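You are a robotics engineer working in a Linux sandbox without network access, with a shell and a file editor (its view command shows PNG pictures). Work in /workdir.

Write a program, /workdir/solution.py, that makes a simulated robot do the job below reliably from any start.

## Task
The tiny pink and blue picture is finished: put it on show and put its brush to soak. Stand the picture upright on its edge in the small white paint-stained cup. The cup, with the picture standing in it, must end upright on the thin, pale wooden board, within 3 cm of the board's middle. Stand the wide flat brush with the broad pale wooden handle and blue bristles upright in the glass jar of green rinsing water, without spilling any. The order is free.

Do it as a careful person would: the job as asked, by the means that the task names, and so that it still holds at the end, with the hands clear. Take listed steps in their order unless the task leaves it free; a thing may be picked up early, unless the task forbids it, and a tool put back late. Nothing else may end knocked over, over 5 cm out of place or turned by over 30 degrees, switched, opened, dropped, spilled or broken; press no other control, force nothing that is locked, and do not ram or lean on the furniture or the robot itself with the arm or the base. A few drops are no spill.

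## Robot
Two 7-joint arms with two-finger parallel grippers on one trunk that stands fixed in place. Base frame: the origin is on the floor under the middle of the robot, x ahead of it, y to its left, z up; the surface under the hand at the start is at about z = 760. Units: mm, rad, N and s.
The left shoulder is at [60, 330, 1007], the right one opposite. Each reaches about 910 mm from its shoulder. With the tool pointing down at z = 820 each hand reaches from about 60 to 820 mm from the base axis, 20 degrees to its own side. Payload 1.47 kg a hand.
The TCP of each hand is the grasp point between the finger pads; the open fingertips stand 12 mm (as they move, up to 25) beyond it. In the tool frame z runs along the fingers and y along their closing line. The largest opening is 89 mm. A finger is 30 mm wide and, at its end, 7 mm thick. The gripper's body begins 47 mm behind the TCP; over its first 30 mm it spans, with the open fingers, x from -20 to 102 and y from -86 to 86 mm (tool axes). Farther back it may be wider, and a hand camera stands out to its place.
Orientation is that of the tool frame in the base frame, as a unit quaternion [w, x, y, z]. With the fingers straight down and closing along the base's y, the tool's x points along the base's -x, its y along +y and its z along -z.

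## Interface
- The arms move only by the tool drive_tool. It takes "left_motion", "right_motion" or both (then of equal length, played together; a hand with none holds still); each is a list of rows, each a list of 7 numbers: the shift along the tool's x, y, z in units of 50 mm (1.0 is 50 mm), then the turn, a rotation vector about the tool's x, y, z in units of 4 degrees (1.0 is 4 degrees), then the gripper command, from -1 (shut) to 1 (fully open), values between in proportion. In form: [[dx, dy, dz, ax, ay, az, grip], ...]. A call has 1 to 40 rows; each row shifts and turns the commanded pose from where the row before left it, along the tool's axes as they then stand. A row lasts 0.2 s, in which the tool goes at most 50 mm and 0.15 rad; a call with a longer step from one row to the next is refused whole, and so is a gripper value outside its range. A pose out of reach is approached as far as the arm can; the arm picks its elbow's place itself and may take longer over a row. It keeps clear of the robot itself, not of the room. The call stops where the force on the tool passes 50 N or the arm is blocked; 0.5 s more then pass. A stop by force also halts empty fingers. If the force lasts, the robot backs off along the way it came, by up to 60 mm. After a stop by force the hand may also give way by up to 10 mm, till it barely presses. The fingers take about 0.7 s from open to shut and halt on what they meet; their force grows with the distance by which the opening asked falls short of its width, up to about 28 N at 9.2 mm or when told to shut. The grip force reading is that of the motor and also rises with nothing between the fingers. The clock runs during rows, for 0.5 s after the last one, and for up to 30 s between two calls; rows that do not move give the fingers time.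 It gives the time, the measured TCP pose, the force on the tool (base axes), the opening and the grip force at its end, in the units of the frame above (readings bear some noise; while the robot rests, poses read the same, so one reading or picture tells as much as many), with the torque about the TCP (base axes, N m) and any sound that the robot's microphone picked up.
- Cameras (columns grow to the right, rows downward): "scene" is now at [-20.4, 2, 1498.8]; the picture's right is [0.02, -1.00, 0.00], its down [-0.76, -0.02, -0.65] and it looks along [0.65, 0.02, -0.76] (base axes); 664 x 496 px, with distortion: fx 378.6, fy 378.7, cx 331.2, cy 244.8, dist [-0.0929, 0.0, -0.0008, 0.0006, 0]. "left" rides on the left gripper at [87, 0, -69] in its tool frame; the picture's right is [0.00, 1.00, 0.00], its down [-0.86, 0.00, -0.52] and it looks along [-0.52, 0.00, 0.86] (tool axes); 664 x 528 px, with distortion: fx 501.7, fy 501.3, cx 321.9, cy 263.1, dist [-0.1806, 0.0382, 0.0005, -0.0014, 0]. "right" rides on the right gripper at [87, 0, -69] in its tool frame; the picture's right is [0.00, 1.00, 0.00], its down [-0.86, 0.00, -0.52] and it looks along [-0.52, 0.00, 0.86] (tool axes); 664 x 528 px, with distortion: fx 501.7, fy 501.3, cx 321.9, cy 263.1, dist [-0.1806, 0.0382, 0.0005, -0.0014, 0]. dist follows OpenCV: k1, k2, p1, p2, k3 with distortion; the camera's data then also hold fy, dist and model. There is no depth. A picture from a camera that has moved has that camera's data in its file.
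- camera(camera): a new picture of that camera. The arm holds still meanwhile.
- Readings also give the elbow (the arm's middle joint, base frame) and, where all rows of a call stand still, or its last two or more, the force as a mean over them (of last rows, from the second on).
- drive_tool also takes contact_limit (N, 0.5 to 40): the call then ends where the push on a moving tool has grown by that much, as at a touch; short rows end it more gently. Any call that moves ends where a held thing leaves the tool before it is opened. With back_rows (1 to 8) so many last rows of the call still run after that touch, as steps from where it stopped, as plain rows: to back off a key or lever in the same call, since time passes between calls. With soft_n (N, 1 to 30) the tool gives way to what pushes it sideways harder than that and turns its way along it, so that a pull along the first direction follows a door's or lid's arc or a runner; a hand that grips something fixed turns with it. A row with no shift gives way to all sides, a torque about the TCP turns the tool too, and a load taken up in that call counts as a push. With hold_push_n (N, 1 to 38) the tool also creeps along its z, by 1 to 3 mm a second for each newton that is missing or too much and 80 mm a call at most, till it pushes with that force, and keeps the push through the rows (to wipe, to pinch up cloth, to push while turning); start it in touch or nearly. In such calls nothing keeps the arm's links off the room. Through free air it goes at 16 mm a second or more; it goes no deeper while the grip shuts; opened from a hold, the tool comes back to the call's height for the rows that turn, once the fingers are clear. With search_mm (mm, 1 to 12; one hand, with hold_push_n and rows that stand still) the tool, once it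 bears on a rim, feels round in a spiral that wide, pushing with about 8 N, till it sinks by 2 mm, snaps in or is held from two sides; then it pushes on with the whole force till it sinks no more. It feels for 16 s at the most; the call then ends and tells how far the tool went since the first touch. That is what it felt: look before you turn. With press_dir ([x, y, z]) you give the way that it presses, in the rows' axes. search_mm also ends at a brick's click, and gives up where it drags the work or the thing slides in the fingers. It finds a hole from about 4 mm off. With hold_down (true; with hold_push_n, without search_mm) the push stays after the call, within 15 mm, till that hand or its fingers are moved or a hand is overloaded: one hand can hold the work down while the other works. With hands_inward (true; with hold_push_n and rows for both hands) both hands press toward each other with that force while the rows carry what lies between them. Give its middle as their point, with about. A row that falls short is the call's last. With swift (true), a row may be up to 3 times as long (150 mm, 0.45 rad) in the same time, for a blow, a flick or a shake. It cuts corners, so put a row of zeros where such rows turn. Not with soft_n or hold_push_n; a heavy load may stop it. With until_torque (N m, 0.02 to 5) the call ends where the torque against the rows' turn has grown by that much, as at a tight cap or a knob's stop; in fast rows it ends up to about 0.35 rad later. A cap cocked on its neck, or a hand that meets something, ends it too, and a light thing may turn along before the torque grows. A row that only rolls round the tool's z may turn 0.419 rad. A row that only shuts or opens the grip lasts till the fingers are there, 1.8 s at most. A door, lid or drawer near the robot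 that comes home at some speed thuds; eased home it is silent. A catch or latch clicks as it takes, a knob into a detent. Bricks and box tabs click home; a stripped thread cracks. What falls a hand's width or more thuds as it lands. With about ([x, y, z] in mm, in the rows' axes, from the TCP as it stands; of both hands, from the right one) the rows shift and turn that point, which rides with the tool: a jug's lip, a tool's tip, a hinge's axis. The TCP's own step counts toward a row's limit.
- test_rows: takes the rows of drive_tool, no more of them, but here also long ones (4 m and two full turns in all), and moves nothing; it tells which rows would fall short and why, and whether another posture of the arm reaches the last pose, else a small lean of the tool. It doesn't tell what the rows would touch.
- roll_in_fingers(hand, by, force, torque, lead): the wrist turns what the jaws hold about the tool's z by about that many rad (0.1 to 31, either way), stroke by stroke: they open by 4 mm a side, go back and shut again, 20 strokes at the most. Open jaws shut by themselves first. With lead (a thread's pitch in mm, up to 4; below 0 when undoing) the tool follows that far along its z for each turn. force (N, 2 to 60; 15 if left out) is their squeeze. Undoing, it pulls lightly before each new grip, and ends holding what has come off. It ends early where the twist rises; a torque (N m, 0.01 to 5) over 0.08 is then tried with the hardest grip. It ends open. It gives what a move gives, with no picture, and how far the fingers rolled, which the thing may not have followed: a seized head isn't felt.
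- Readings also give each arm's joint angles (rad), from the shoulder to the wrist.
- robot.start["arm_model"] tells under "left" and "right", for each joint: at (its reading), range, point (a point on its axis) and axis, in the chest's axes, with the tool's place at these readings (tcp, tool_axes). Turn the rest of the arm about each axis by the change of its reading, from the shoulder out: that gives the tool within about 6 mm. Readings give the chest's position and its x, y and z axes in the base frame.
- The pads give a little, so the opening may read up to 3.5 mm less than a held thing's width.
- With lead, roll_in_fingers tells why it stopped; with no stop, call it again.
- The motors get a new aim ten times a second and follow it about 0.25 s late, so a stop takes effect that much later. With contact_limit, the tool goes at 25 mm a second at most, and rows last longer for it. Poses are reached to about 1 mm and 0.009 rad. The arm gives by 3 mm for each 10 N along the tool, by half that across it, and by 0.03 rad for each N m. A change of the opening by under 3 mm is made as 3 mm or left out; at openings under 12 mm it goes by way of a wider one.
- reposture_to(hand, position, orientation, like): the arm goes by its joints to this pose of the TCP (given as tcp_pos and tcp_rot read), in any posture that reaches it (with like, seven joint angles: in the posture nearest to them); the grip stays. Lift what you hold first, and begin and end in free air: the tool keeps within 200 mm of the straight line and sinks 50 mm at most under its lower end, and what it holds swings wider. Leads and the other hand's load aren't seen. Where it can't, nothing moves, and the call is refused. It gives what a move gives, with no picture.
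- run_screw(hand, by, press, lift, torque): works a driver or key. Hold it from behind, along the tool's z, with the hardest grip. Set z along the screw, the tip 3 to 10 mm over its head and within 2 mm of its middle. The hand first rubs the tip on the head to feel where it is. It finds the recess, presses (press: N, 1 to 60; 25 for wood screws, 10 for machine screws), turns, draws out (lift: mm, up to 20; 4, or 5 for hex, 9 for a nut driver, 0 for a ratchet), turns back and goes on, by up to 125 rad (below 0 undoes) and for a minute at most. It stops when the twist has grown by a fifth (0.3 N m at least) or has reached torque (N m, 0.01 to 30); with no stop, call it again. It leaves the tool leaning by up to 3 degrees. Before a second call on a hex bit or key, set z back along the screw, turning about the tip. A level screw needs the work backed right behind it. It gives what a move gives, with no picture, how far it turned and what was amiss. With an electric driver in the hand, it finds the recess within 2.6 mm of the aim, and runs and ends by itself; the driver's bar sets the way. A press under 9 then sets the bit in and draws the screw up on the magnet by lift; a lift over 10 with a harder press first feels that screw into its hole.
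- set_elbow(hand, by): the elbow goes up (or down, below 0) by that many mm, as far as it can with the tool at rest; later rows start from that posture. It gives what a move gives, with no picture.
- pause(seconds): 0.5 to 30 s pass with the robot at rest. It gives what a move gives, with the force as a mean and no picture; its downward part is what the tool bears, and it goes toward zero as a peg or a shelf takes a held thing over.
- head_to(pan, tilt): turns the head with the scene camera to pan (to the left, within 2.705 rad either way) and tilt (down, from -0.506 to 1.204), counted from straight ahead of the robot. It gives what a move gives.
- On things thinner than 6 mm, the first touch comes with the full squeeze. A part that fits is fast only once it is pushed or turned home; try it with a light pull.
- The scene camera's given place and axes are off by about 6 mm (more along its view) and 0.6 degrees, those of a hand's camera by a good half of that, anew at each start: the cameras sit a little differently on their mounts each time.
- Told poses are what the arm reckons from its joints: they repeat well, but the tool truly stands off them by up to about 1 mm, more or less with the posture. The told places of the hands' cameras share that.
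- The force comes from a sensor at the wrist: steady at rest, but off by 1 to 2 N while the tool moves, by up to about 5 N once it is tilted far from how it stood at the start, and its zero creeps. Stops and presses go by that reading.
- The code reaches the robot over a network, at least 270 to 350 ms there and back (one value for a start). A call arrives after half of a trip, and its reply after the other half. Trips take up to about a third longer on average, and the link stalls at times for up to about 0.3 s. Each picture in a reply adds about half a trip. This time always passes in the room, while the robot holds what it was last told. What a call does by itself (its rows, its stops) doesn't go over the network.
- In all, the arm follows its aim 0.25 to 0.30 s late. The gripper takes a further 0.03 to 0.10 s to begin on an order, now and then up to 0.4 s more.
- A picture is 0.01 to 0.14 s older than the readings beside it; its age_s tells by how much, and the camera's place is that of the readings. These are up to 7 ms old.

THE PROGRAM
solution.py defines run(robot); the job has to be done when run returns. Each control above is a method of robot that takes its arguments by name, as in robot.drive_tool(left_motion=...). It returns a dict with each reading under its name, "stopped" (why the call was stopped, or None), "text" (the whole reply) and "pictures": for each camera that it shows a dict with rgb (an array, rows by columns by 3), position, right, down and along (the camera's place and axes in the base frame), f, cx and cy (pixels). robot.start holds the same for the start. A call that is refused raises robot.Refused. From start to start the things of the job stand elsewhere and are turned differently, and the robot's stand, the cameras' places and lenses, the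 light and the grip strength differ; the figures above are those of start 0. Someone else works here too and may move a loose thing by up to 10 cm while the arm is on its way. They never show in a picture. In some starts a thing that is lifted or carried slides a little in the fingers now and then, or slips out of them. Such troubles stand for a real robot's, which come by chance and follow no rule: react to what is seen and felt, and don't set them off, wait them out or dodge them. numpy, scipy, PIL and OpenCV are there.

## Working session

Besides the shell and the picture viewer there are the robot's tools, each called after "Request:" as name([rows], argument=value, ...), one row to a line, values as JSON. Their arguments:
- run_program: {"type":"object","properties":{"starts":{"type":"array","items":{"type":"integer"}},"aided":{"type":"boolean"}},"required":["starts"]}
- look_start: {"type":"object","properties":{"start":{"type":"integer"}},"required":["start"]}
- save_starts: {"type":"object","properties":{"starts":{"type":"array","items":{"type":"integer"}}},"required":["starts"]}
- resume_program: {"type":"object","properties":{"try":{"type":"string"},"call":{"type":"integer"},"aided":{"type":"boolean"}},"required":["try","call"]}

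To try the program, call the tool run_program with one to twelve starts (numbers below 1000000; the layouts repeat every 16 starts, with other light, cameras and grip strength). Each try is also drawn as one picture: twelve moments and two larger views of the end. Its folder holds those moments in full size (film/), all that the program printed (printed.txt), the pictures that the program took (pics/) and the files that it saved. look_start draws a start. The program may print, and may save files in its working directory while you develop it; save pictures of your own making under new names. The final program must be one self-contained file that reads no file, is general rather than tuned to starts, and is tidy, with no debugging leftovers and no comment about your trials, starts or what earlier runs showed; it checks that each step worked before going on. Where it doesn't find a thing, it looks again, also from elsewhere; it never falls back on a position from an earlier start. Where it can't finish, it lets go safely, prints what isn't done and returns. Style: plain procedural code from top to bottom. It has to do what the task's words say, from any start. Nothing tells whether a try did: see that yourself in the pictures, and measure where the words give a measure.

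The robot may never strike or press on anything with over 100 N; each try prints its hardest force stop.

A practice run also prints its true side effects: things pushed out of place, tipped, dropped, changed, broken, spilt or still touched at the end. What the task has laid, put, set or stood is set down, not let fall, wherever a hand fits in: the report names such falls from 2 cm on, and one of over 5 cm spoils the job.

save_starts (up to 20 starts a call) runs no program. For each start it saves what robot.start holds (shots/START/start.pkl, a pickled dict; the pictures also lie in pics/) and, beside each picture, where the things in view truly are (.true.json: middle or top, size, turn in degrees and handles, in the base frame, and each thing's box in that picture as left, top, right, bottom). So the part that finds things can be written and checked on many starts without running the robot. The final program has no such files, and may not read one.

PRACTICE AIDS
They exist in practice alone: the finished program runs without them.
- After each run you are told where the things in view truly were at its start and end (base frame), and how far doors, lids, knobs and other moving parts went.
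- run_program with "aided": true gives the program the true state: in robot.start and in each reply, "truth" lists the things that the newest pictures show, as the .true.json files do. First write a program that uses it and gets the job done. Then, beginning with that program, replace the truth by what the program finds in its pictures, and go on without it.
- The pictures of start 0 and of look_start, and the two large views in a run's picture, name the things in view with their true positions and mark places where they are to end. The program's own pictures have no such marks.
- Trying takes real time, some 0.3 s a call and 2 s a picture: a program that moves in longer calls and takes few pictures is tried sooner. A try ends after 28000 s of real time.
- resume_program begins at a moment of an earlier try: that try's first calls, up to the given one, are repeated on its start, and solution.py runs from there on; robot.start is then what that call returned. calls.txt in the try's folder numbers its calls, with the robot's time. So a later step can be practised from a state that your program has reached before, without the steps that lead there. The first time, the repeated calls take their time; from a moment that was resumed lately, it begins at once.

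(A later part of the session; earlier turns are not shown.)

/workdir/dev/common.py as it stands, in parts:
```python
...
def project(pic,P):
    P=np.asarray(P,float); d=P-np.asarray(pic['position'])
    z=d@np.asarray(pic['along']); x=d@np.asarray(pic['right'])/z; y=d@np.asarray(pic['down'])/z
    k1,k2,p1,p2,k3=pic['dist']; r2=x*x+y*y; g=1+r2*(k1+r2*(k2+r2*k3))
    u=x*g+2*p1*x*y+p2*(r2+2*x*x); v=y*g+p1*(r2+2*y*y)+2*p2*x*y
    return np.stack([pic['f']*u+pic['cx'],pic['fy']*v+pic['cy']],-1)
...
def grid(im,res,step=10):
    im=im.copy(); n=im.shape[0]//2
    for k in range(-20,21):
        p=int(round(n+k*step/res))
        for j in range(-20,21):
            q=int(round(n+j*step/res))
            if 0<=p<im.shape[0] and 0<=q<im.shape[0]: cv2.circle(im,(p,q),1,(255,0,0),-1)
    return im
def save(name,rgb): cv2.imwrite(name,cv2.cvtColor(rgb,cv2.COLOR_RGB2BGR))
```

View /workdir/runs/002_start0/film.png

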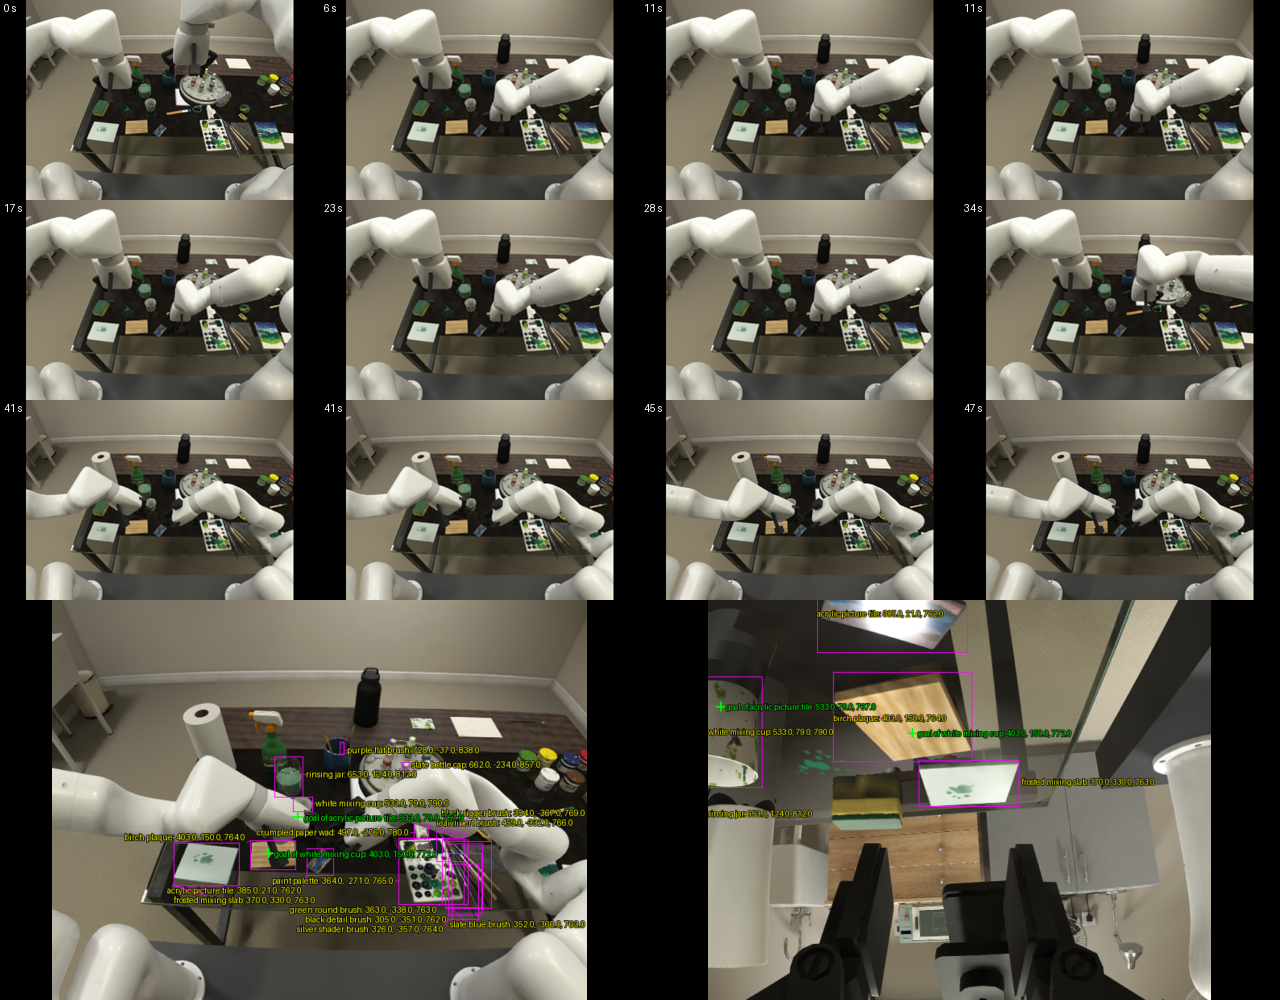

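```bash
cd /workdir; cat > dev/motion.py <<'E'
import numpy as np
from scipy.spatial.transform import Rotation

SHOULDER = {"left": np.array([60.0, 330.0]), "right": np.array([60.0, -330.0])}
SIDE = {"left": 1.0, "right": -1.0}
DOWN = np.array([0.0, 0.0, -1.0])

def wrap(a): return (a + np.pi) % (2 * np.pi) - np.pi
def heading(yaw): return np.array([np.cos(yaw), np.sin(yaw), 0.0])
def turn(v): return Rotation.from_rotvec(v).as_matrix()
def turn_between(a, b): return Rotation.from_matrix(a.T @ b).as_rotvec()
def axes(x, z): return np.column_stack([x, np.cross(z, x), z])
def tool_axes(yaw, lean=(0.0, 0.0, 0.0)): return turn(lean) @ axes(heading(yaw), DOWN)
def yaw_and_lean(R):
    n = np.cross(DOWN, R[:, 2])
    lean = n / max(np.linalg.norm(n), 1e-9) * np.arccos(np.clip(DOWN @ R[:, 2], -1, 1))
    x = turn(-lean) @ R[:, 0]
    return np.arctan2(x[1], x[0]), lean
def bearing(hand, p):
    d = np.asarray(p)[:2] - SHOULDER[hand]
    return np.arctan2(d[1], d[0])
def measured(st, hand):
    w, x, y, z = st["last"][hand + "_tcp_rot"]
    return np.array(st["last"][hand + "_tcp_pos"]), Rotation.from_quat([x, y, z, w]).as_matrix()
def begin(robot):
    st = {"robot": robot, "last": robot.start, "aim": {}, "width": {}}
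    for h in SIDE:
        st["aim"][h] = measured(st, h); st["width"][h] = 89.0
    return st
def move(st, hand, p, R, width=None, step=30.0, **opt):
    if width is not None: st["width"][hand] = width
    p = np.asarray(p, float)
    p0, R0 = st["aim"][hand]
    y0, l0 = yaw_and_lean(R0); y1, l1 = yaw_and_lean(R)
    q = st["last"][hand + "_joint angles"]
    near = bearing(hand, p0) + SIDE[hand] * q[6]
    y0 = near + wrap(y0 - near)
    y1 = bearing(hand, p) + wrap(y1 - bearing(hand, p))
    n = int(max(1, np.ceil(np.linalg.norm(p - p0) / step), np.ceil((abs(y1 - y0) + np.linalg.norm(l1 - l0)) / 0.13)))
    poses = [(p0 + t * (p - p0), tool_axes(y0 + t * (y1 - y0), l0 + t * (l1 - l0))) for t in np.linspace(0, 1, n + 1)]
    rows = [[*(A.T @ (b - a) / 50), *(np.degrees(turn_between(A, B)) / 4), st["width"][hand] / 44.5 - 1] for (a, A), (b, B) in zip(poses, poses[1:])]
    for i in range(0, n, 40):
        st["last"] = r = st["robot"].drive_tool(**{hand + "_motion": np.array(rows[i:i + 40]).tolist()}, **opt)
        if r["stopped"]: break
    P, Q = measured(st, hand)
    e = np.linalg.norm(P - p); a = np.linalg.norm(turn_between(Q, R))
    print(hand, p.round(1), 'err', (P - p).round(1), round(np.degrees(a), 2), 'w', r[hand + '_width'], r[hand + '_grip_force'], 'F', r[hand + '_contact_force'], 'q', r[hand + '_joint angles'], r['stopped'] or '', r['clock'])
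    st["aim"][hand] = (P, Q) if r["stopped"] or e > 3 or a > 0.03 else (p, R)
    return not r["stopped"] and e < 3 and a < 0.03
E
cat dev/motion.py > solution.py; cat >> solution.py <<'E'
def run(robot):
    st=begin(robot)
    move(st,'left',(330,330,1000),tool_axes(np.radians(-90)))
    move(st,'right',(330,-330,1000),tool_axes(np.radians(90)))
    robot.camera(camera='scene')
    # right camera looks level at the left gripper
    R=tool_axes(np.radians(-90),np.radians([59,0,0]))
    print(R)
    move(st,'right',(380,-80,950),R)
    for yaw,w in ((-90,89),(-90,56),(-90,36),(-90,4),(0,40)):
        move(st,'left',(380,130,890),tool_axes(np.radians(yaw)),w)
        move(st,'left',(380,130,890),tool_axes(np.radians(yaw)),w)
        robot.camera(camera='right')
    st['last']=r=robot.set_elbow(hand='right',by=200); print(r['text'])
    move(st,'left',(330,330,1000),tool_axes(np.radians(-90)))
    move(st,'right',(560,-60,1000),tool_axes(np.radians(180)),89)
    st['last']=r=robot.set_elbow(hand='right',by=200); print(r['text'])
    robot.camera(camera='right')
    move(st,'right',(330,-330,1000),tool_axes(np.radians(90)))
    move(st,'left',(560,120,1050),tool_axes(np.radians(-170)),89)
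    robot.camera(camera='left')
E
```

```text
(no output)
```

Request:
run_program(starts=[0], aided=true)

```text
start 0: the program ran to its end; ended at 60 s after 28 calls; force stops 0; side effects: none; picture: runs/003_start0/film.png
truly, at the start (base frame, mm): acrylic picture tile middle [385.0, 21.0, 762.0], turned -163.0 degrees; white mixing cup middle [533.0, 79.0, 790.0], turned -37.0 degrees; birch plaque middle [403.0, 150.0, 764.0], turned -84.0 degrees; flat wash brush middle [509.0, -88.0, 763.0], turned -78.0 degrees; rinsing jar middle [653.0, 124.0, 812.0], turned 60.0 degrees; frosted mixing slab middle [370.0, 330.0, 763.0], turned -95.0 degrees; sponge middle [520.0, 380.0, 776.0]; slate bottle cap middle [662.0, -234.0, 857.0], turned -110.0 degrees; green yarn loop middle [535.0, -204.0, 765.0]; paint palette middle [364.0, -271.0, 765.0], turned -86.0 degrees; crumpled paper wad middle [497.0, -276.0, 780.0], turned -90.0 degrees
truly, at the end (base frame, mm): acrylic picture tile middle [385.0, 21.0, 762.0], turned -163.0 degrees; white mixing cup middle [533.0, 79.0, 790.0], turned -37.0 degrees; birch plaque middle [403.0, 150.0, 764.0], turned -84.0 degrees; flat wash brush middle [509.0, -88.0, 763.0], turned -78.0 degrees; rinsing jar middle [653.0, 124.0, 812.0], turned 60.0 degrees; black rigger brush middle [354.0, -367.0, 769.0], turned 19.0 degrees; blue flat brush middle [345.0, -390.0, 771.0], turned 24.0 degrees; green round brush middle [363.0, -338.0, 763.0], turned 4.0 degrees; silver shader brush middle [326.0, -357.0, 764.0], turned 12.0 degrees; slate blue brush middle [352.0, -360.0, 763.0], turned 14.0 degrees; black detail brush middle [305.0, -351.0, 762.0], turned 8.0 degrees; black long brush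 middle [338.0, -374.0, 763.0], turned 19.0 degrees; water mister trigger middle [750.0, 221.0, 940.0], turned to -0.0 degrees (shut 0.0, open 20.0); amber round brush middle [355.0, -382.0, 764.0], turned 26.0 degrees; birch spotter brush middle [367.0, -385.0, 765.0], turned 26.0 degrees; paint palette middle [364.0, -271.0, 765.0], turned -86.0 degrees
truly, parts that move: water mister trigger turns from 0 (shut) to 20 (open) degrees: -0 at the start, -0 to -0 on the way, -0 at the end
.2, -0.1] q [0.592, -0.201, -0.035, 2.491, -0.007, 0.855, -1.011]  28.7
left [380. 130. 890.] err [0.  0.3 0.3] 0.43 w 40.0 0.0 F [0.3, -0.1, -0.1] q [0.422, -0.201, 0.134, 2.489, 0.037, 0.855, 0.525]  33.6
left [380. 130. 890.] err [0.  0.4 0.3] 0.43 w 40.0 0.0 F [0.3, 0.0, 0.0] q [0.422, -0.201, 0.134, 2.489, 0.037, 0.855, 0.524]  34.7
clock: 36.4
left_tcp_pos: [380.0, 130.4, 890.3]
left_tcp_rot: [-0.001, 1.0, -0.003, -0.002]
left_contact_force: [0.3, 0.0, 0.1]
left_torque: [0.01, 0.05, 0.0]
left_width: 40.0
left_grip_force: 0.1
left_joint angles: [0.422, -0.201, 0.134, 2.489, 0.037, 0.855, 0.524]
left_elbow: [50.1, 327.2, 1303.9]
right_tcp_pos: [379.7, -79.5, 949.2]
right_tcp_rot: [-0.347, 0.618, -0.613, -0.349]
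right_contact_force: [0.0, -0.2, -0.3]
right_torque: [0.06, 0.0, -0.03]
right_width: 88.8
right_grip_force: 0.0
right_joint angles: [0.002, -0.283, 0.216, 2.63, 1.339, 1.103, 0.904]
right_elbow: [28.0, -319.1, 1302.9]
right hand out of reach, approached as far as the arm can: row 1
chest position: [-0.2, -0.2, 1007.2]
chest axes: [[1.0, 0.0, 0.0], [0.0, 1.0, 0.0], [0.0, 0.0, 1.0]]
head pan, tilt: [0.024, 0.859]
left [ 330.  330. 1000.] err [-0.3 -0.1  0.7] 0.2 w 40.0 0.1 F [0.1, 0.3, -0.1] q [0.529, -0.805, -0.396, 2.55, -0.29, 1.367, -1.265]  39.9
right [ 560.  -60. 1000.] err [-0.8  1.3 -0.3] 0.36 w 88.8 0.1 F [0.2, -0.5, -0.2] q [0.169, 0.34, 0.4, 1.536, -0.134, 1.292, -2.562]  50.6
clock: 51.8
left_tcp_pos: [329.8, 329.9, 1000.6]
left_tcp_rot: [0.001, -0.707, 0.707, 0.001]
left_contact_force: [0.2, 0.3, -0.1]
left_torque: [-0.05, 0.03, 0.0]
left_width: 40.0
left_grip_force: 0.1
left_joint angles: [0.527, -0.806, -0.396, 2.552, -0.29, 1.365, -1.265]
left_elbow: [-82.9, 436.9, 1245.1]
right_tcp_pos: [559.3, -59.1, 1000.0]
right_tcp_rot: [0.0, -0.002, 1.0, 0.001]
right_contact_force: [0.0, -0.4, 0.0]
right_torque: [0.06, 0.01, 0.0]
right_width: 88.8
right_grip_force: 0.1
right_joint angles: [0.168, 0.34, 0.4, 1.536, -0.134, 1.292, -2.56]
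right_elbow: [198.0, -286.2, 1267.1]
right hand out of reach, approached as far as the arm can: row 1
chest position: [-0.2, -0.2, 1007.2]
chest axes: [[1.0, 0.0, 0.0], [0.0, 1.0, 0.0], [0.0, 0.0, 1.0]]
head pan, tilt: [0.024, 0.859]
right [ 330. -330. 1000.] err [ 0.4 -0.3 -0.5] 0.33 w 88.8 0.1 F [0.0, -0.3, 0.0] q [-0.199, -0.747, 0.152, 2.567, 0.108, 1.311, -1.686]  55.9
left [ 560.  120. 1050.] err [-0.1 -1.   0.2] 0.27 w 88.8 0.1 F [0.1, 0.2, 0.2] q [0.866, 0.257, -0.552, 1.522, 0.14, 1.405, -2.662]  59.1
```

```bash
cd /workdir; ls runs/003_start0/pics/*.png; cat >> dev/common.py <<'E'
def loadpic(path):
    p=json.load(open(path[:-4]+'.json'))
    for k in ('position','right','down','along','dist'): p[k]=np.array(p[k],float)
    p['rgb']=cv2.cvtColor(cv2.imread(path),cv2.COLOR_BGR2RGB)
    return p
def plane(pic,o,u,v,hu,hv,res):
    U,V=np.meshgrid(np.arange(-hu,hu+res/2,res),np.arange(-hv,hv+res/2,res))
    P=np.array(o,float)+U[...,None]*np.array(u,float)+V[...,None]*np.array(v,float)
    uv=project(pic,P).astype(np.float32)
    return cv2.remap(pic['rgb'],uv[...,0],uv[...,1],cv2.INTER_CUBIC)
E
python3 - <<'E'
import sys,glob; sys.path.insert(0,'dev')
from common import *
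fs=sorted(glob.glob('runs/003_start0/pics/*_right.png'))[1:]
ims=[]
for f in fs[:5]:
    im=plane(loadpic(f),(380,130,920),(1,0,0),(0,0,-1),110,110,0.5)
    im=(255*(im/255.)**0.6).astype(np.uint8)
    im=grid(im,0.5); cv2.circle(im,(220,280),3,(0,255,0),-1); ims.append(im)
ims.append(cv2.resize(loadpic(fs[5])['rgb'],(441,441)))
save('dev/m2.png',np.vstack([np.hstack(ims[:3]),np.hstack(ims[3:])]))
a=loadpic(sorted(glob.glob('runs/003_start0/pics/*_left.png'))[-1])['rgb']; b=loadpic(sorted(glob.glob('runs/003_start0/pics/*_scene.png'))[-1])['rgb']
save('dev/m3.png',np.hstack([a[:496],b]))
E
```

```text
runs/003_start0/pics/000_left.png
runs/003_start0/pics/000_right.png
runs/003_start0/pics/000_scene.png
runs/003_start0/pics/004_scene.png
runs/003_start0/pics/009_right.png
runs/003_start0/pics/013_right.png
runs/003_start0/pics/016_right.png
runs/003_start0/pics/020_right.png
runs/003_start0/pics/024_right.png
runs/003_start0/pics/032_right.png
runs/003_start0/pics/036_left.png
```

View /workdir/dev/m2.png

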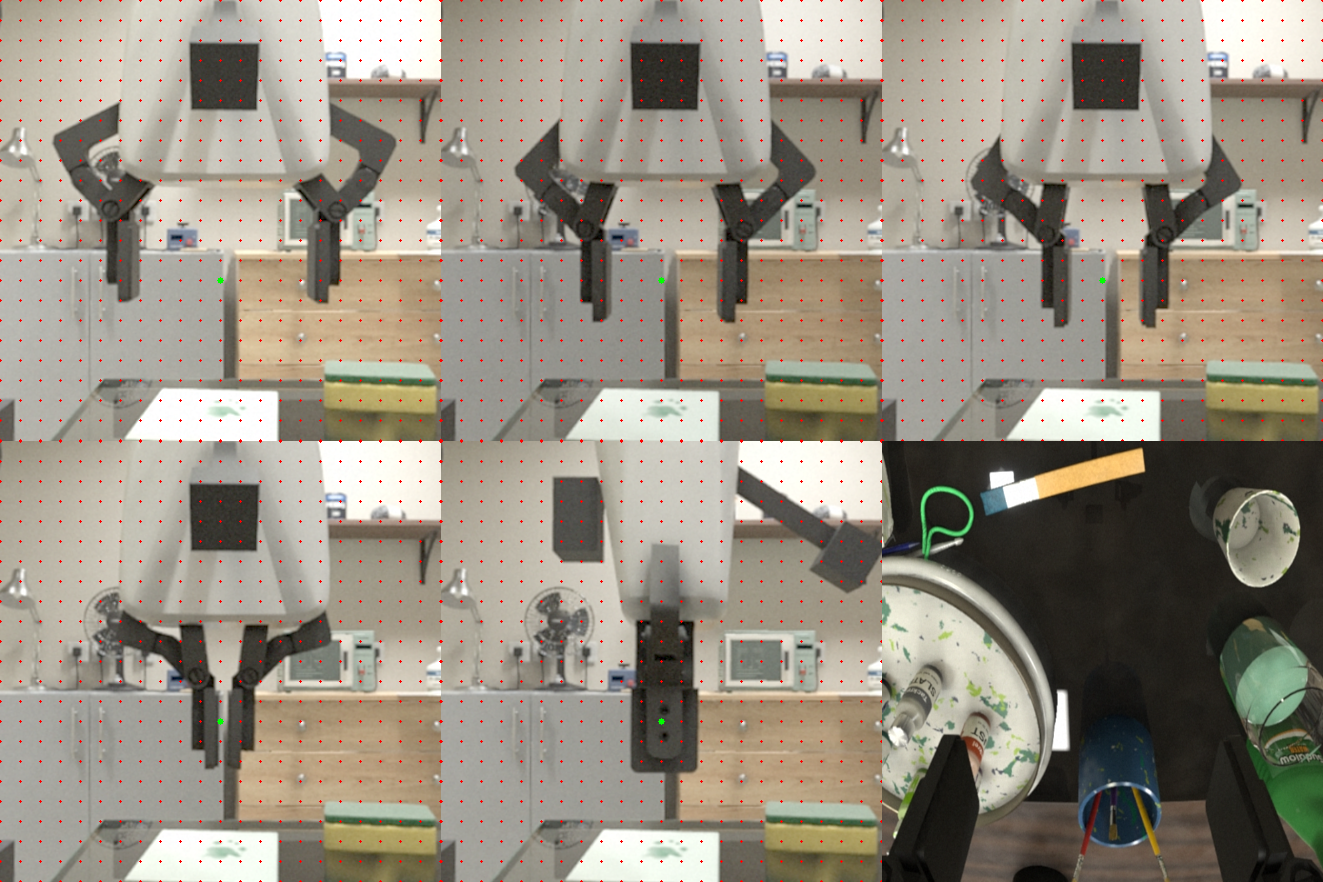

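View /workdir/dev/m3.png

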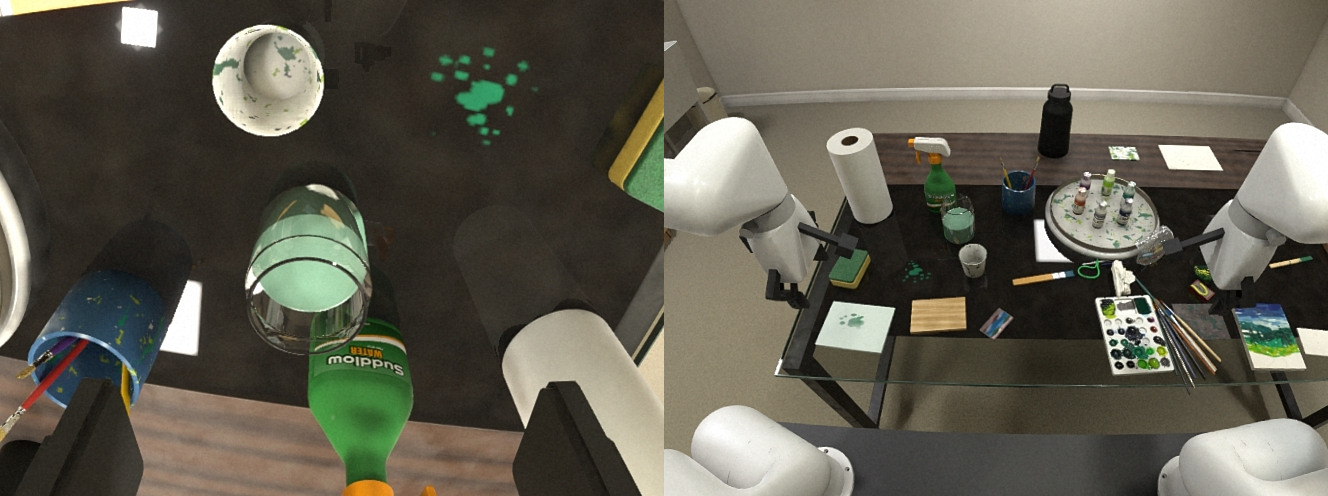

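```bash
cd /workdir; cat dev/motion.py > solution.py; cat >> solution.py <<'E'
import json
TABLE=760.0
NAMES={'tile':'acrylic picture tile','cup':'white mixing cup','board':'birch plaque','brush':'flat wash brush','jar':'rinsing jar'}
OTHER={'left':'right','right':'left'}
FLAT={'tile':dict(length=68,width=40,thick=4,grip_at=12,overlap=20),'brush':dict(length=148,width=16,thick=6,grip_at=5,overlap=30)}
LOG=[]
def snap(st,cam,tag):
    r=st['robot'].camera(camera=cam); st['last']=r
    T={k:t for k,n in NAMES.items() for t in r['truth'] if t['name']==n}
    LOG.append(dict(cam=cam,tag=tag,pos=list(map(float,r['pictures'][cam]['position'])),truth=T,clock=r['clock']))
    json.dump(LOG,open('log.json','w'))
    for k,t in T.items():
        yaw=np.radians(t.get('yaw',0)-(54 if k=='tile' else 0))
        new=np.array([*t['centre'][:2],yaw])
        old=st['at'].get(k)
        if old is not None and np.linalg.norm(old[:2]-new[:2])>3: print('  moved',k,old.round(1),t['centre'])
        st['at'][k]=new
    print('  snap',cam,tag,{k:(t['centre'],t.get('tilt'),t.get('foot_top_z')) for k,t in T.items() if k in tag})
    return T
def reach(w): return np.interp(w,[0,16,40,56,72,89],[24.6,24.8,23.7,21.4,17.6,12])
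def hand_points(w):
    pts=[(15,w/2+13,reach(w)),(15,w/2+13,-20),(10,51+0.39*w,-45),(22,52,-47),(35,52,-130)]
    pts=[(sx*x,sy*y,z) for x,y,z in pts for sx in (1,-1) for sy in (1,-1)]
    return np.array(pts+[(110,0,-75),(90,13,-62),(90,-13,-62),(60,0,-100)])
def clearance(st,p,R,w,skip=()):
    P=p+hand_points(w)@R.T
    obs=[(*st['at'][n][:2],r,top) for n,r,top in (('jar',42,865),('cup',33,830)) if n not in skip]
    if p[0]>550: obs.append((p[0]+105,p[1],45,990))
    return min([100]+[np.maximum(np.hypot(P[:,0]-x,P[:,1]-y)-r,P[:,2]-top).min() for x,y,r,top in obs])
def ease(hand,p,yaw):
    d=np.linalg.norm(p[:2]-SHOULDER[hand])
    return min(0,620-d)*0.3+min(0,690-d)*5-d*0.01+min(0,165-abs(np.degrees(wrap(yaw-bearing(hand,p)))))*10
def park(st,hand):
    p,R=st['aim'][hand]
    if p[2]<940: move(st,hand,(p[0],p[1],950),R)
    move(st,hand,(330,330*SIDE[hand],1000),tool_axes(-SIDE[hand]*np.pi/2))
def xyz(a,z): return np.array([a[0],a[1],z])
def fingers(st,hand,w):
    st['width'][hand]=w
    st['last']=r=st['robot'].drive_tool(**{hand+'_motion':[[0,0,0,0,0,0,w/44.5-1]]})
    print('  fingers',hand,w,'->',r[hand+'_width'],r[hand+'_grip_force'],r[hand+'_contact_force'],r['stopped'],r['clock'])
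    return r[hand+'_width']
def move_cup(st):
    cup,board=st['at']['cup'],st['at']['board']
    opts=[(min(25,clearance(st,xyz(cup,818),tool_axes(y),80,['cup']))+ease(h,cup,y)+ease(h,board,bearing(h,board))-3*np.cos(y),h,y) for h in SIDE for y in np.radians(np.arange(0,360,15))]
    s,h,yaw=max(opts); print('cup',s,h,np.degrees(yaw))
    R=tool_axes(yaw)
    move(st,h,xyz(cup,950),R,80); snap(st,h,'cup high')
    move(st,h,xyz(st['at']['cup'],862),R); snap(st,h,'cup low')
    cup=st['at']['cup']
    move(st,h,xyz(cup,818),R,step=5,contact_limit=3)
    fingers(st,h,60)
    move(st,h,xyz(cup,863),R,step=10); snap(st,h,'cup lifted')
    board=st['at']['board']; jar=st['at']['jar']
    opts=[(min(25,clearance(st,xyz(board,827),tool_axes(y),80,['cup']))+ease(h,board,y)-3*abs(wrap(y-bearing(h,board))-wrap(yaw-bearing(h,cup))),y) for y in np.radians(np.arange(0,360,15))]
    R=tool_axes(max(opts)[1])
    d=board[:2]-cup[:2]; t=np.clip((jar[:2]-cup[:2])@d/(d@d),0,1); off=cup[:2]+t*d-jar[:2]
    if 0<t<1 and np.linalg.norm(off)<110:
        n=np.array([d[1],-d[0]])/np.linalg.norm(d); n*=-np.sign(n[0])
        move(st,h,xyz(jar[:2]+125*n,863),st['aim'][h][1],step=15)
    move(st,h,xyz(board,863),R,step=15); snap(st,h,'cup over board')
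    board=st['at']['board']
    move(st,h,xyz(board,863),R,step=15)
    move(st,h,xyz(board,825),R,step=2,contact_limit=2.5)
    fingers(st,h,80)
    move(st,h,xyz(board,950),R); snap(st,h,'cup placed')
    park(st,h)
def stand(st,name,into):
    f=FLAT[name]; at=st['at'][name]; goal=st['at'][into]; w=f['width']+16
    opts=[]
    for h in SIDE:
        for flip in ((0,np.pi) if name=='tile' else (0,)):
            y=at[2]+flip; p=xyz(at,784)+f['grip_at']*heading(y)
            opts.append((min(25,clearance(st,p,tool_axes(y),w))+ease(h,p,y)+ease(OTHER[h],goal,bearing(OTHER[h],goal)),h,flip))
    s,a,flip=max(opts); b=OTHER[a]; print(name,opts)
    for z,tag in ((950,'high'),(830,'low')):
        at=st['at'][name]; y=at[2]+flip; p=xyz(at,z)+f['grip_at']*heading(y)
        move(st,a,p,tool_axes(y),w); snap(st,a,name+' '+tag)
    at=st['at'][name]; y=at[2]+flip; p=xyz(at,792)+f['grip_at']*heading(y); R=tool_axes(y)
    move(st,a,p,R,step=15)
    move(st,a,xyz(p,TABLE+reach(w)-3),R,step=1.5,contact_limit=2.5)
    z=measured(st,a)[0][2]+reach(f['width'])-reach(w)+0.3
    move(st,a,xyz(p,z),R)
    fingers(st,a,0)
    move(st,a,xyz(p,905),R,step=15); snap(st,a,name+' lifted')
    s=2**-.5; sg=-SIDE[a]
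    A=axes(np.array([0,-sg*s,-s]),np.array([0,sg*s,-s])); pa=np.array([390,-sg*20,925.])
    move(st,a,pa,A,step=20); snap(st,a,name+' offered')
    B=axes(np.array([1.,0,0]),A[:,0])
    pb=pa+A@np.array([-(f['grip_at']+f['length']/2)+f['overlap']-24.7,0,reach(f['width'])+0.3-f['thick']/2])
    move(st,b,pb-60*B[:,2],B,30)
    move(st,b,pb,B,step=5,contact_limit=3); snap(st,a,name+' both')
    fingers(st,b,0)
    fingers(st,a,f['width']+20)
    move(st,a,pa-50*A[:,2],A); snap(st,a,name+' handed')
    park(st,a)
    L=f['length']-f['overlap']+24.7
    goal=st['at'][into]; rim,floor=(829,772) if into=='cup' else (865,764)
    yaw=bearing(b,goal)-SIDE[b]*np.pi/2
    lean=np.zeros(3); tipxy=goal[:2]
    if into=='jar':
        u=heading(bearing(b,goal)); lean=np.cross(DOWN,u)*np.radians(11); tipxy=goal[:2]-8*u[:2]
    R=tool_axes(yaw,lean)
    top=xyz(goal,rim+20)-L*R[:,2]
    move(st,b,xyz(pb,max(top[2],pb[2])),tool_axes(0),step=20)
    move(st,b,top,R,step=20); snap(st,b,name+' over '+into); snap(st,'scene',name+' over '+into)
    tipxy=tipxy+st['at'][into][:2]-goal[:2]
    move(st,b,xyz(st['at'][into],rim+20)-L*R[:,2],R,step=10)
    move(st,b,xyz(st['at'][into],rim-20)-L*R[:,2],R,step=5,contact_limit=2.5); snap(st,b,name+' in '+into)
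    move(st,b,xyz(tipxy,floor+12)-L*R[:,2],R,step=5,contact_limit=2.5)
    move(st,b,xyz(tipxy,floor-6)-L*R[:,2],R,step=1,contact_limit=1.5); snap(st,b,name+' down '+into)
    print('tip',measured(st,b)[0]+L*R[:,2])
    fingers(st,b,16)
    move(st,b,st['aim'][b][0]-50*R[:,2],R,step=10); snap(st,b,name+' released '+into)
    park(st,b)
def run(robot):
    st=begin(robot); st['at']={}
    for h in SIDE: park(st,h)
    snap(st,'scene','survey')
    move_cup(st)
    snap(st,'scene','survey')
    stand(st,'tile','cup')
    snap(st,'scene','survey')
    stand(st,'brush','jar')
    snap(st,'scene','tile cup brush jar')
E
```

```text
(no output)
```

Request:
run_program(starts=[0], aided=true)

```text
start 0: the program crashed; ended at 8 s after 3 calls; force stops 0; side effects: none; picture: runs/004_start0/film.png
truly, at the start (base frame, mm): acrylic picture tile middle [385.0, 21.0, 762.0], turned -163.0 degrees; white mixing cup middle [533.0, 79.0, 790.0], turned -37.0 degrees; birch plaque middle [403.0, 150.0, 764.0], turned -84.0 degrees; flat wash brush middle [509.0, -88.0, 763.0], turned -78.0 degrees; rinsing jar middle [653.0, 124.0, 812.0], turned 60.0 degrees; frosted mixing slab middle [370.0, 330.0, 763.0], turned -95.0 degrees; sponge middle [520.0, 380.0, 776.0]; slate bottle cap middle [662.0, -234.0, 857.0], turned -110.0 degrees; green yarn loop middle [535.0, -204.0, 765.0]; paint palette middle [364.0, -271.0, 765.0], turned -86.0 degrees; crumpled paper wad middle [497.0, -276.0, 780.0], turned -90.0 degrees
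truly, at the end (base frame, mm): acrylic picture tile middle [385.0, 21.0, 762.0], turned -163.0 degrees; white mixing cup middle [533.0, 79.0, 790.0], turned -37.0 degrees; birch plaque middle [403.0, 150.0, 764.0], turned -84.0 degrees; flat wash brush middle [509.0, -88.0, 763.0], turned -78.0 degrees; rinsing jar middle [653.0, 124.0, 812.0], turned 60.0 degrees; black rigger brush middle [354.0, -367.0, 769.0], turned 19.0 degrees; blue flat brush middle [345.0, -390.0, 771.0], turned 24.0 degrees; green round brush middle [363.0, -338.0, 763.0], turned 4.0 degrees; silver shader brush middle [326.0, -357.0, 764.0], turned 12.0 degrees; slate blue brush middle [352.0, -360.0, 763.0], turned 14.0 degrees; frosted mixing slab middle [370.0, 330.0, 763.0], turned -95.0 degrees; black detail brush middle [305.0, -351.0, 762.0], turned 8.0 degrees; black long brush middle [338.0, -374.0, 763.0], turned 19.0 degrees; amber round brush middle [355.0, -382.0, 764.0], turned 26.0 degrees; birch spotter brush middle [367.0, -385.0, 765.0], turned 26.0 degrees; paint palette middle [364.0, -271.0, 765.0], turned -86.0 degrees
left [ 330.  330. 1000.] err [ 0.  -0.3  0.1] 0.18 w 88.8 0.0 F [0.1, -0.2, -0.4] q [0.374, -0.763, -0.284, 2.555, -0.201, 1.339, -1.361]  3.4
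right [ 330. -330. 1000.] err [-0.1 -0.4 -0.5] 0.4 w 88.8 0.1 F [-0.1, -0.1, 0.0] q [0.124, -0.74, -0.099, 2.567, -0.065, 1.311, -1.506]  6.9
Traceback (most recent call last):
  File "solution.py", line 168, in run
    snap(st,'scene','survey')
    ~~~~^^^^^^^^^^^^^^^^^^^^^
  File "solution.py", line 59, in snap
    LOG.append(dict(cam=cam,tag=tag,pos=list(map(float,r['pictures'][cam]['position'])),truth=T,clock=r['clock']))
                                                                                                      ~^^^^^^^^^
KeyError: 'clock'
```

```bash
cd /workdir; sed -i "s/r=st\['robot'\].camera(camera=cam); st\['last'\]=r/r=st['robot'].camera(camera=cam)/; s/clock=r\['clock'\]))/clock=st['last']['clock'],tcp=[st['last'].get(cam+'_tcp_pos'),st['last'].get(cam+'_tcp_rot')]))/" solution.py
```

```text
(no output)
```

Request:
run_program(starts=[0], aided=true)

```text
start 0: the program ran to its end; ended at 180 s after 91 calls; force stops 0; side effects: none; picture: runs/005_start0/film.png
truly, at the start (base frame, mm): acrylic picture tile middle [385.0, 21.0, 762.0], turned -163.0 degrees; white mixing cup middle [533.0, 79.0, 790.0], turned -37.0 degrees; birch plaque middle [403.0, 150.0, 764.0], turned -84.0 degrees; flat wash brush middle [509.0, -88.0, 763.0], turned -78.0 degrees; rinsing jar middle [653.0, 124.0, 812.0], turned 60.0 degrees; frosted mixing slab middle [370.0, 330.0, 763.0], turned -95.0 degrees; sponge middle [520.0, 380.0, 776.0]; slate bottle cap middle [662.0, -234.0, 857.0], turned -110.0 degrees; green yarn loop middle [535.0, -204.0, 765.0]; paint palette middle [364.0, -271.0, 765.0], turned -86.0 degrees; crumpled paper wad middle [497.0, -276.0, 780.0], turned -90.0 degrees
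truly, at the end (base frame, mm): acrylic picture tile middle [541.0, 124.0, 799.0], turned -113.0 degrees; white mixing cup middle [541.0, 125.0, 790.0], turned -38.0 degrees; birch plaque middle [403.0, 150.0, 764.0], turned -84.0 degrees; flat wash brush middle [631.0, 132.0, 838.0], turned -19.0 degrees; rinsing jar middle [653.0, 124.0, 812.0], turned 60.0 degrees; black rigger brush middle [354.0, -367.0, 769.0], turned 19.0 degrees; blue flat brush middle [345.0, -390.0, 771.0], turned 24.0 degrees; green round brush middle [363.0, -338.0, 763.0], turned 4.0 degrees; silver shader brush middle [326.0, -357.0, 764.0], turned 12.0 degrees; slate blue brush middle [352.0, -360.0, 763.0], turned 14.0 degrees; black detail brush middle [305.0, -351.0, 762.0], turned 8.0 degrees; black long brush middle [338.0, -374.0, 763.0], turned 19.0 degrees; frosted mixing slab middle [370.0, 330.0, 763.0], turned -95.0 degrees; amber round brush middle [355.0, -382.0, 764.0], turned 26.0 degrees; birch spotter brush middle [367.0, -385.0, 765.0], turned 26.0 degrees; paint palette middle [364.0, -271.0, 765.0], turned -86.0 degrees
truly, parts that move: water mister trigger turns from 0 (shut) to 20 (open) degrees: -0 at the start, -0 to -0 on the way, -0 at the end
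1, -0.1, -0.1] q [0.401, -0.78, -0.309, 2.564, -0.222, 1.335, -1.344]  152.9
left [ 390.    47.7 1025.1] err [1.3 0.7 1. ] 0.41 w 5.6 27.5 F [0.0, 0.5, 0.2] q [-0.115, -0.204, 0.754, 2.025, 0.14, 1.272, 0.592]  155.2
left [ 627.3  132.9 1025.1] err [0.6 1.1 0.7] 0.22 w 5.6 26.3 F [-0.1, 0.6, 0.0] q [-0.243, 0.332, 0.686, 1.583, -0.244, 1.112, -1.419]  159.4
  moved brush [391.   -1.   -1.6] [640.0, 130.0, 958.0]
  snap left brush over jar {'brush': ([640.0, 130.0, 958.0], 101, [885.0, 1032.0]), 'jar': ([653.0, 124.0, 812.0], 0, [760.0, 865.0])}
  snap scene brush over jar {'brush': ([640.0, 130.0, 958.0], 101, [885.0, 1032.0]), 'jar': ([653.0, 124.0, 812.0], 0, [760.0, 865.0])}
left [ 627.3  132.9 1025.1] err [0.5 1.6 0.6] 0.29 w 5.6 26.7 F [0.1, 0.4, 0.0] q [-0.243, 0.33, 0.686, 1.585, -0.243, 1.112, -1.417]  161.7
left [627.3 132.9 985.1] err [0.9 1.3 0.5] 0.29 w 5.6 26.9 F [0.3, 0.3, 0.2] q [-0.243, 0.351, 0.67, 1.674, -0.264, 1.005, -1.401]  164.3
  snap left brush in jar {'brush': ([641.0, 130.0, 918.0], 101, [845.0, 991.0]), 'jar': ([653.0, 124.0, 812.0], 0, [760.0, 865.0])}
left [619.7 135.6 916.1] err [0.7 1.2 1.1] 0.29 w 5.6 26.5 F [0.1, 0.4, 0.4] q [-0.236, 0.387, 0.639, 1.826, -0.314, 0.824, -1.363]  168.5
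left [619.7 135.6 898.1] err [0.4 0.9 7.2] 0.29 w 5.6 26.9 F [0.1, 0.5, 0.8] q [-0.229, 0.403, 0.628, 1.841, -0.328, 0.796, -1.351] stopped in row 14 (left hand): the force on the tool changed by as much as was asked; the commanded pose now lies on the row's line, as far along as the tool got 172.1
  moved brush [ 6.41e+02  1.30e+02 -3.00e-01] [633.0, 132.0, 838.0]
  snap left brush down jar {'brush': ([633.0, 132.0, 838.0], 101, [765.0, 911.0]), 'jar': ([653.0, 124.0, 812.0], 0, [760.0, 865.0])}
tip [645.82068668 127.56498911 765.22180092]
  fingers left 16 -> 16.0 0.0 [0.1, 0.4, 0.5] None 173.9
left [611.1 139.6 954.4] err [0.  0.3 0.9] 0.4 w 16.0 0.1 F [0.1, 0.4, 0.4] q [-0.262, 0.309, 0.665, 1.812, -0.255, 0.904, -1.407]  175.8
  snap left brush released jar {'brush': ([631.0, 132.0, 838.0], 102, [765.0, 911.0]), 'jar': ([653.0, 124.0, 812.0], 0, [760.0, 865.0])}
left [ 330.  330. 1000.] err [-0.2  0.7  0.8] 0.2 w 16.0 0.1 F [0.3, 0.3, 0.4] q [-0.417, -0.778, 0.316, 2.555, 0.227, 1.344, -1.81]  179.7
  snap scene tile cup brush jar {'tile': ([541.0, 124.0, 799.0], 90, [745.0, 853.0]), 'cup': ([541.0, 125.0, 790.0], 0, [760.0, 820.0]), 'brush': ([631.0, 132.0, 838.0], 102, [765.0, 911.0]), 'jar': ([653.0, 124.0, 812.0], 0, [760.0, 865.0])}
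```

```bash
cd /workdir; sed -E 's/ q \[[^]]*\]//; s/stopped in row ([0-9]+) \([a-z]+ hand\): the force on the tool changed.*got/TOUCH \1/' runs/005_start0/printed.txt | cut -c1-210 | sed -n 3,75p
```

```text
  snap scene survey {}
cup 18.771666571926545 left 180.0
left [533.  79. 950.] err [ 0.4 -0.2  1.8] 0.28 w 80.0 0.0 F [-0.1, 0.1, 0.2]  10.9
  snap left cup high {'cup': ([533.0, 79.0, 790.0], 0, [760.0, 820.0])}
left [533.  79. 862.] err [-0.1  0.2  1.3] 0.16 w 80.0 0.0 F [0.1, 0.1, -0.1]  12.9
  moved cup [533.   79.   -0.6] [539.0, 133.0, 790.0]
  snap left cup low {'cup': ([539.0, 133.0, 790.0], 0, [760.0, 820.0])}
left [539. 133. 818.] err [ -2.  -18.6  17.3] 0.36 w 80.0 0.4 F [-0.3, 0.4, 1.3] TOUCH 11 16.5
  fingers left 60 -> 61.1 2.9 [0.0, 1.8, 7.2] None 17.8
left [539. 133. 863.] err [-0.5  0.3  0.2] 0.36 w 60.0 0.0 F [-0.2, -0.1, 0.1]  19.5
  moved cup [539.  133.   -0.6] [542.0, 126.0, 790.0]
  snap left cup lifted {'cup': ([542.0, 126.0, 790.0], 0, [760.0, 820.0])}
left [403. 150. 863.] err [-0.6  0.5 -0.8] 0.38 w 60.0 0.0 F [0.3, 0.1, -0.1]  23.0
  snap left cup over board {'cup': ([542.0, 126.0, 790.0], 0, [760.0, 820.0]), 'board': ([403.0, 150.0, 764.0], 0, [760.0, 769.0])}
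left [403. 150. 863.] err [-0.1  0.5 -0.7] 0.36 w 60.0 0.0 F [0.5, 0.1, 0.0]  24.6
left [403. 150. 825.] err [-0.8  0.3 -0.5] 0.36 w 60.0 0.1 F [0.2, 0.1, -0.1]  29.3
  fingers left 80 -> 80.0 0.0 [0.3, 0.1, 0.0] None 30.6
left [403. 150. 950.] err [-0.1  0.5 -0.2] 0.38 w 80.0 0.0 F [-0.2, 0.2, 0.3]  32.5
  snap left cup placed {'cup': ([542.0, 126.0, 790.0], 0, [760.0, 820.0])}
left [ 330.  330. 1000.] err [-0.6  1.2 -2.1] 0.3 w 80.0 0.0 F [0.0, 0.3, -0.1]  36.5
  snap scene survey {}
tile [(np.float64(-81.71536594902696), 'left', 0), (np.float64(0.7047970130197427), 'left', 3.141592653589793), (np.float64(14.993124150728592), 'right', 0), (np.float64(14.968889013513104), 'right', 3.14159265
right [375.4  28.2 950. ] err [-0.2  1.   1.4] 0.46 w 56.0 0.1 F [0.0, -0.4, -0.1]  40.7
  snap right tile high {'tile': ([385.0, 21.0, 762.0], 0, [760.0, 764.0])}
right [375.4  28.2 830. ] err [-0.4  0.9  1.5] 0.36 w 56.0 0.1 F [0.1, -0.2, 0.0]  43.0
  snap right tile low {'tile': ([385.0, 21.0, 762.0], 0, [760.0, 764.0])}
right [375.4  28.2 792. ] err [-0.2  0.8  1. ] 0.36 w 56.0 0.1 F [0.1, -0.1, -0.2]  45.1
right [375.4  28.2 778.4] err [0.5 1.  3.2] 0.36 w 56.0 0.1 F [0.0, -0.4, 0.6] TOUCH 10 48.1
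right [375.4  28.2 784.2] err [-0.8 -0.4 -0.6] 0.3 w 56.0 0.1 F [0.0, -0.3, -0.1]  49.2
  fingers right 0 -> 40.8 27.9 [0.1, 0.1, 2.3] None 51.2
right [375.4  28.2 905. ] err [-0.  -0.9 -0.2] 0.32 w 40.8 28.0 F [0.1, -0.1, -0.2]  53.9
  snap right tile lifted {'tile': ([386.0, 20.0, 882.0], 0, [880.0, 884.0])}
right [390. -20. 925.] err [-0.6 -0.9 -0.4] 0.32 w 40.8 27.5 F [0.1, -0.2, -0.3]  62.9
  moved tile [386.   20.   -3.8] [389.0, 5.0, 918.0]
  snap right tile offered {'tile': ([389.0, 5.0, 918.0], 45, [878.0, 957.0])}
left [390.   73.8 987.7] err [-0.2 -0.  -0.9] 0.38 w 29.6 0.1 F [0.0, 0.8, -0.1]  68.1
left [390.   31.4 945.3] err [-1.1  0.2 -1. ] 0.42 w 29.6 0.0 F [-0.6, 0.3, 0.1]  71.4
  snap right tile both {'tile': ([390.0, 5.0, 918.0], 45, [878.0, 957.0])}
  fingers left 0 -> 4.0 26.1 [-0.6, 0.6, -0.1] None 73.4
  fingers right 60 -> 60.0 0.0 [0.1, -0.3, -0.2] None 74.7
right [390.  -55.4 960.4] err [-1.  -1.2 -0.8] 0.24 w 60.0 0.0 F [-0.3, -0.4, -0.2]  76.0
  snap right tile handed {'tile': ([390.0, 5.0, 918.0], 45, [879.0, 957.0])}
right [ 330. -330. 1000.] err [ 0.  -0.9 -1.4] 0.44 w 60.0 0.1 F [0.2, -0.4, -0.2]  83.7
left [390.   31.4 945.3] err [-1.1  0.3 -1. ] 0.38 w 4.0 25.5 F [-0.1, 0.0, 0.0]  86.1
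left [542.  126.  921.7] err [-0.6  0.2 -1.6] 0.3 w 4.0 25.2 F [0.2, 0.2, -0.1]  90.2
  moved tile [390.    5.   -1.4] [541.0, 125.0, 882.0]
  snap left tile over cup {'tile': ([541.0, 125.0, 882.0], 90, [829.0, 936.0]), 'cup': ([542.0, 126.0, 790.0], 0, [760.0, 820.0])}
  snap scene tile over cup {'tile': ([541.0, 125.0, 882.0], 90, [829.0, 936.0]), 'cup': ([542.0, 126.0, 790.0], 0, [760.0, 820.0])}
left [542.  126.  921.7] err [-0.6  0.2 -1.6] 0.13 w 4.0 25.8 F [0.1, 0.3, -0.1]  92.5
left [542.  126.  881.7] err [-1.1  0.3 -1.5] 0.13 w 4.0 25.5 F [0.1, 0.1, 0.2]  95.0
  snap left tile in cup {'tile': ([540.0, 125.0, 842.0], 90, [789.0, 896.0]), 'cup': ([542.0, 126.0, 790.0], 0, [760.0, 820.0])}
left [542.  126.  856.7] err [-1.   0.1 -2.2] 0.13 w 4.0 25.0 F [-0.1, 0.1, 0.4]  97.4
left [542.  126.  838.7] err [-0.6 -0.3 -1.8] 0.13 w 4.0 25.9 F [-0.2, 0.0, 0.5]  102.0
  snap left tile down cup {'tile': ([541.0, 124.0, 799.0], 90, [745.0, 853.0]), 'cup': ([542.0, 125.0, 790.0], 0, [760.0, 820.0])}
tip [541.4 125.7 764.2]
  fingers left 16 -> 16.0 0.0 [-0.1, 0.2, 0.2] None 103.8
left [542.  126.  888.7] err [-0.8  0.  -1.6] 0.13 w 16.0 0.0 F [0.1, 0.3, 0.1]  105.7
  snap left tile released cup {'tile': ([541.0, 124.0, 799.0], 90, [745.0, 853.0]), 'cup': ([541.0, 125.0, 790.0], 0, [760.0, 820.0])}
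left [542. 126. 950.] err [-0.4  0.2 -1.2] 0.13 w 16.0 0.1 F [0.0, 0.4, 0.4]  107.6
left [ 330.  330. 1000.] err [-0.8  1.  -2.8] 0.6 w 16.0 0.2 F [0.1, 0.1, 0.1]  110.7
  snap scene survey {}
brush [(np.float64(-310.8782100873655), 'left', 0), (np.float64(11.307001305917966), 'right', 0)]
right [510.  -92.9 950. ] err [-0.1 -0.2 -1.7] 0.41 w 32.0 0.1 F [0.0, -0.2, -0.5]  116.7
  snap right brush high {'brush': ([509.0, -88.0, 763.0], 0, [760.0, 766.0])}
right [510.  -92.9 830. ] err [-0.7  0.4 -1.4] 0.41 w 32.0 0.0 F [0.1, -0.2, 0.0]  119.1
  snap right brush low {'brush': ([509.0, -88.0, 763.0], 0, [760.0, 766.0])}
right [510.  -92.9 792. ] err [-1.5 -0.  -1.6] 0.29 w 32.0 0.0 F [-0.1, -0.2, -0.2]  121.1
right [510.  -92.9 781.1] err [-0.7  0.4  3.1] 0.21 w 32.0 0.5 F [-0.3, -0.2, 0.5] TOUCH 7 123.3
right [510.  -92.9 785.2] err [-0.2 -0.2  0.2] 0.24 w 32.0 0.0 F [-0.2, -0.1, -0.4]  124.5
  fingers right 0 -> 16.3 27.7 [-0.1, -0.4, -0.2] None 126.1
right [510.  -92.9 905. ] err [-0.6 -0.6  0.6] 0.24 w 16.3 28.3 F [0.0, -0.3, -0.4]  128.6
  snap right brush lifted {'brush': ([509.0, -88.0, 883.0], 0, [880.0, 886.0])}
right [390. -20. 925.] err [ 0.4 -0.9  0.8] 0.56 w 16.3 28.3 F [-0.1, -0.3, -0.1]  131.6
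```

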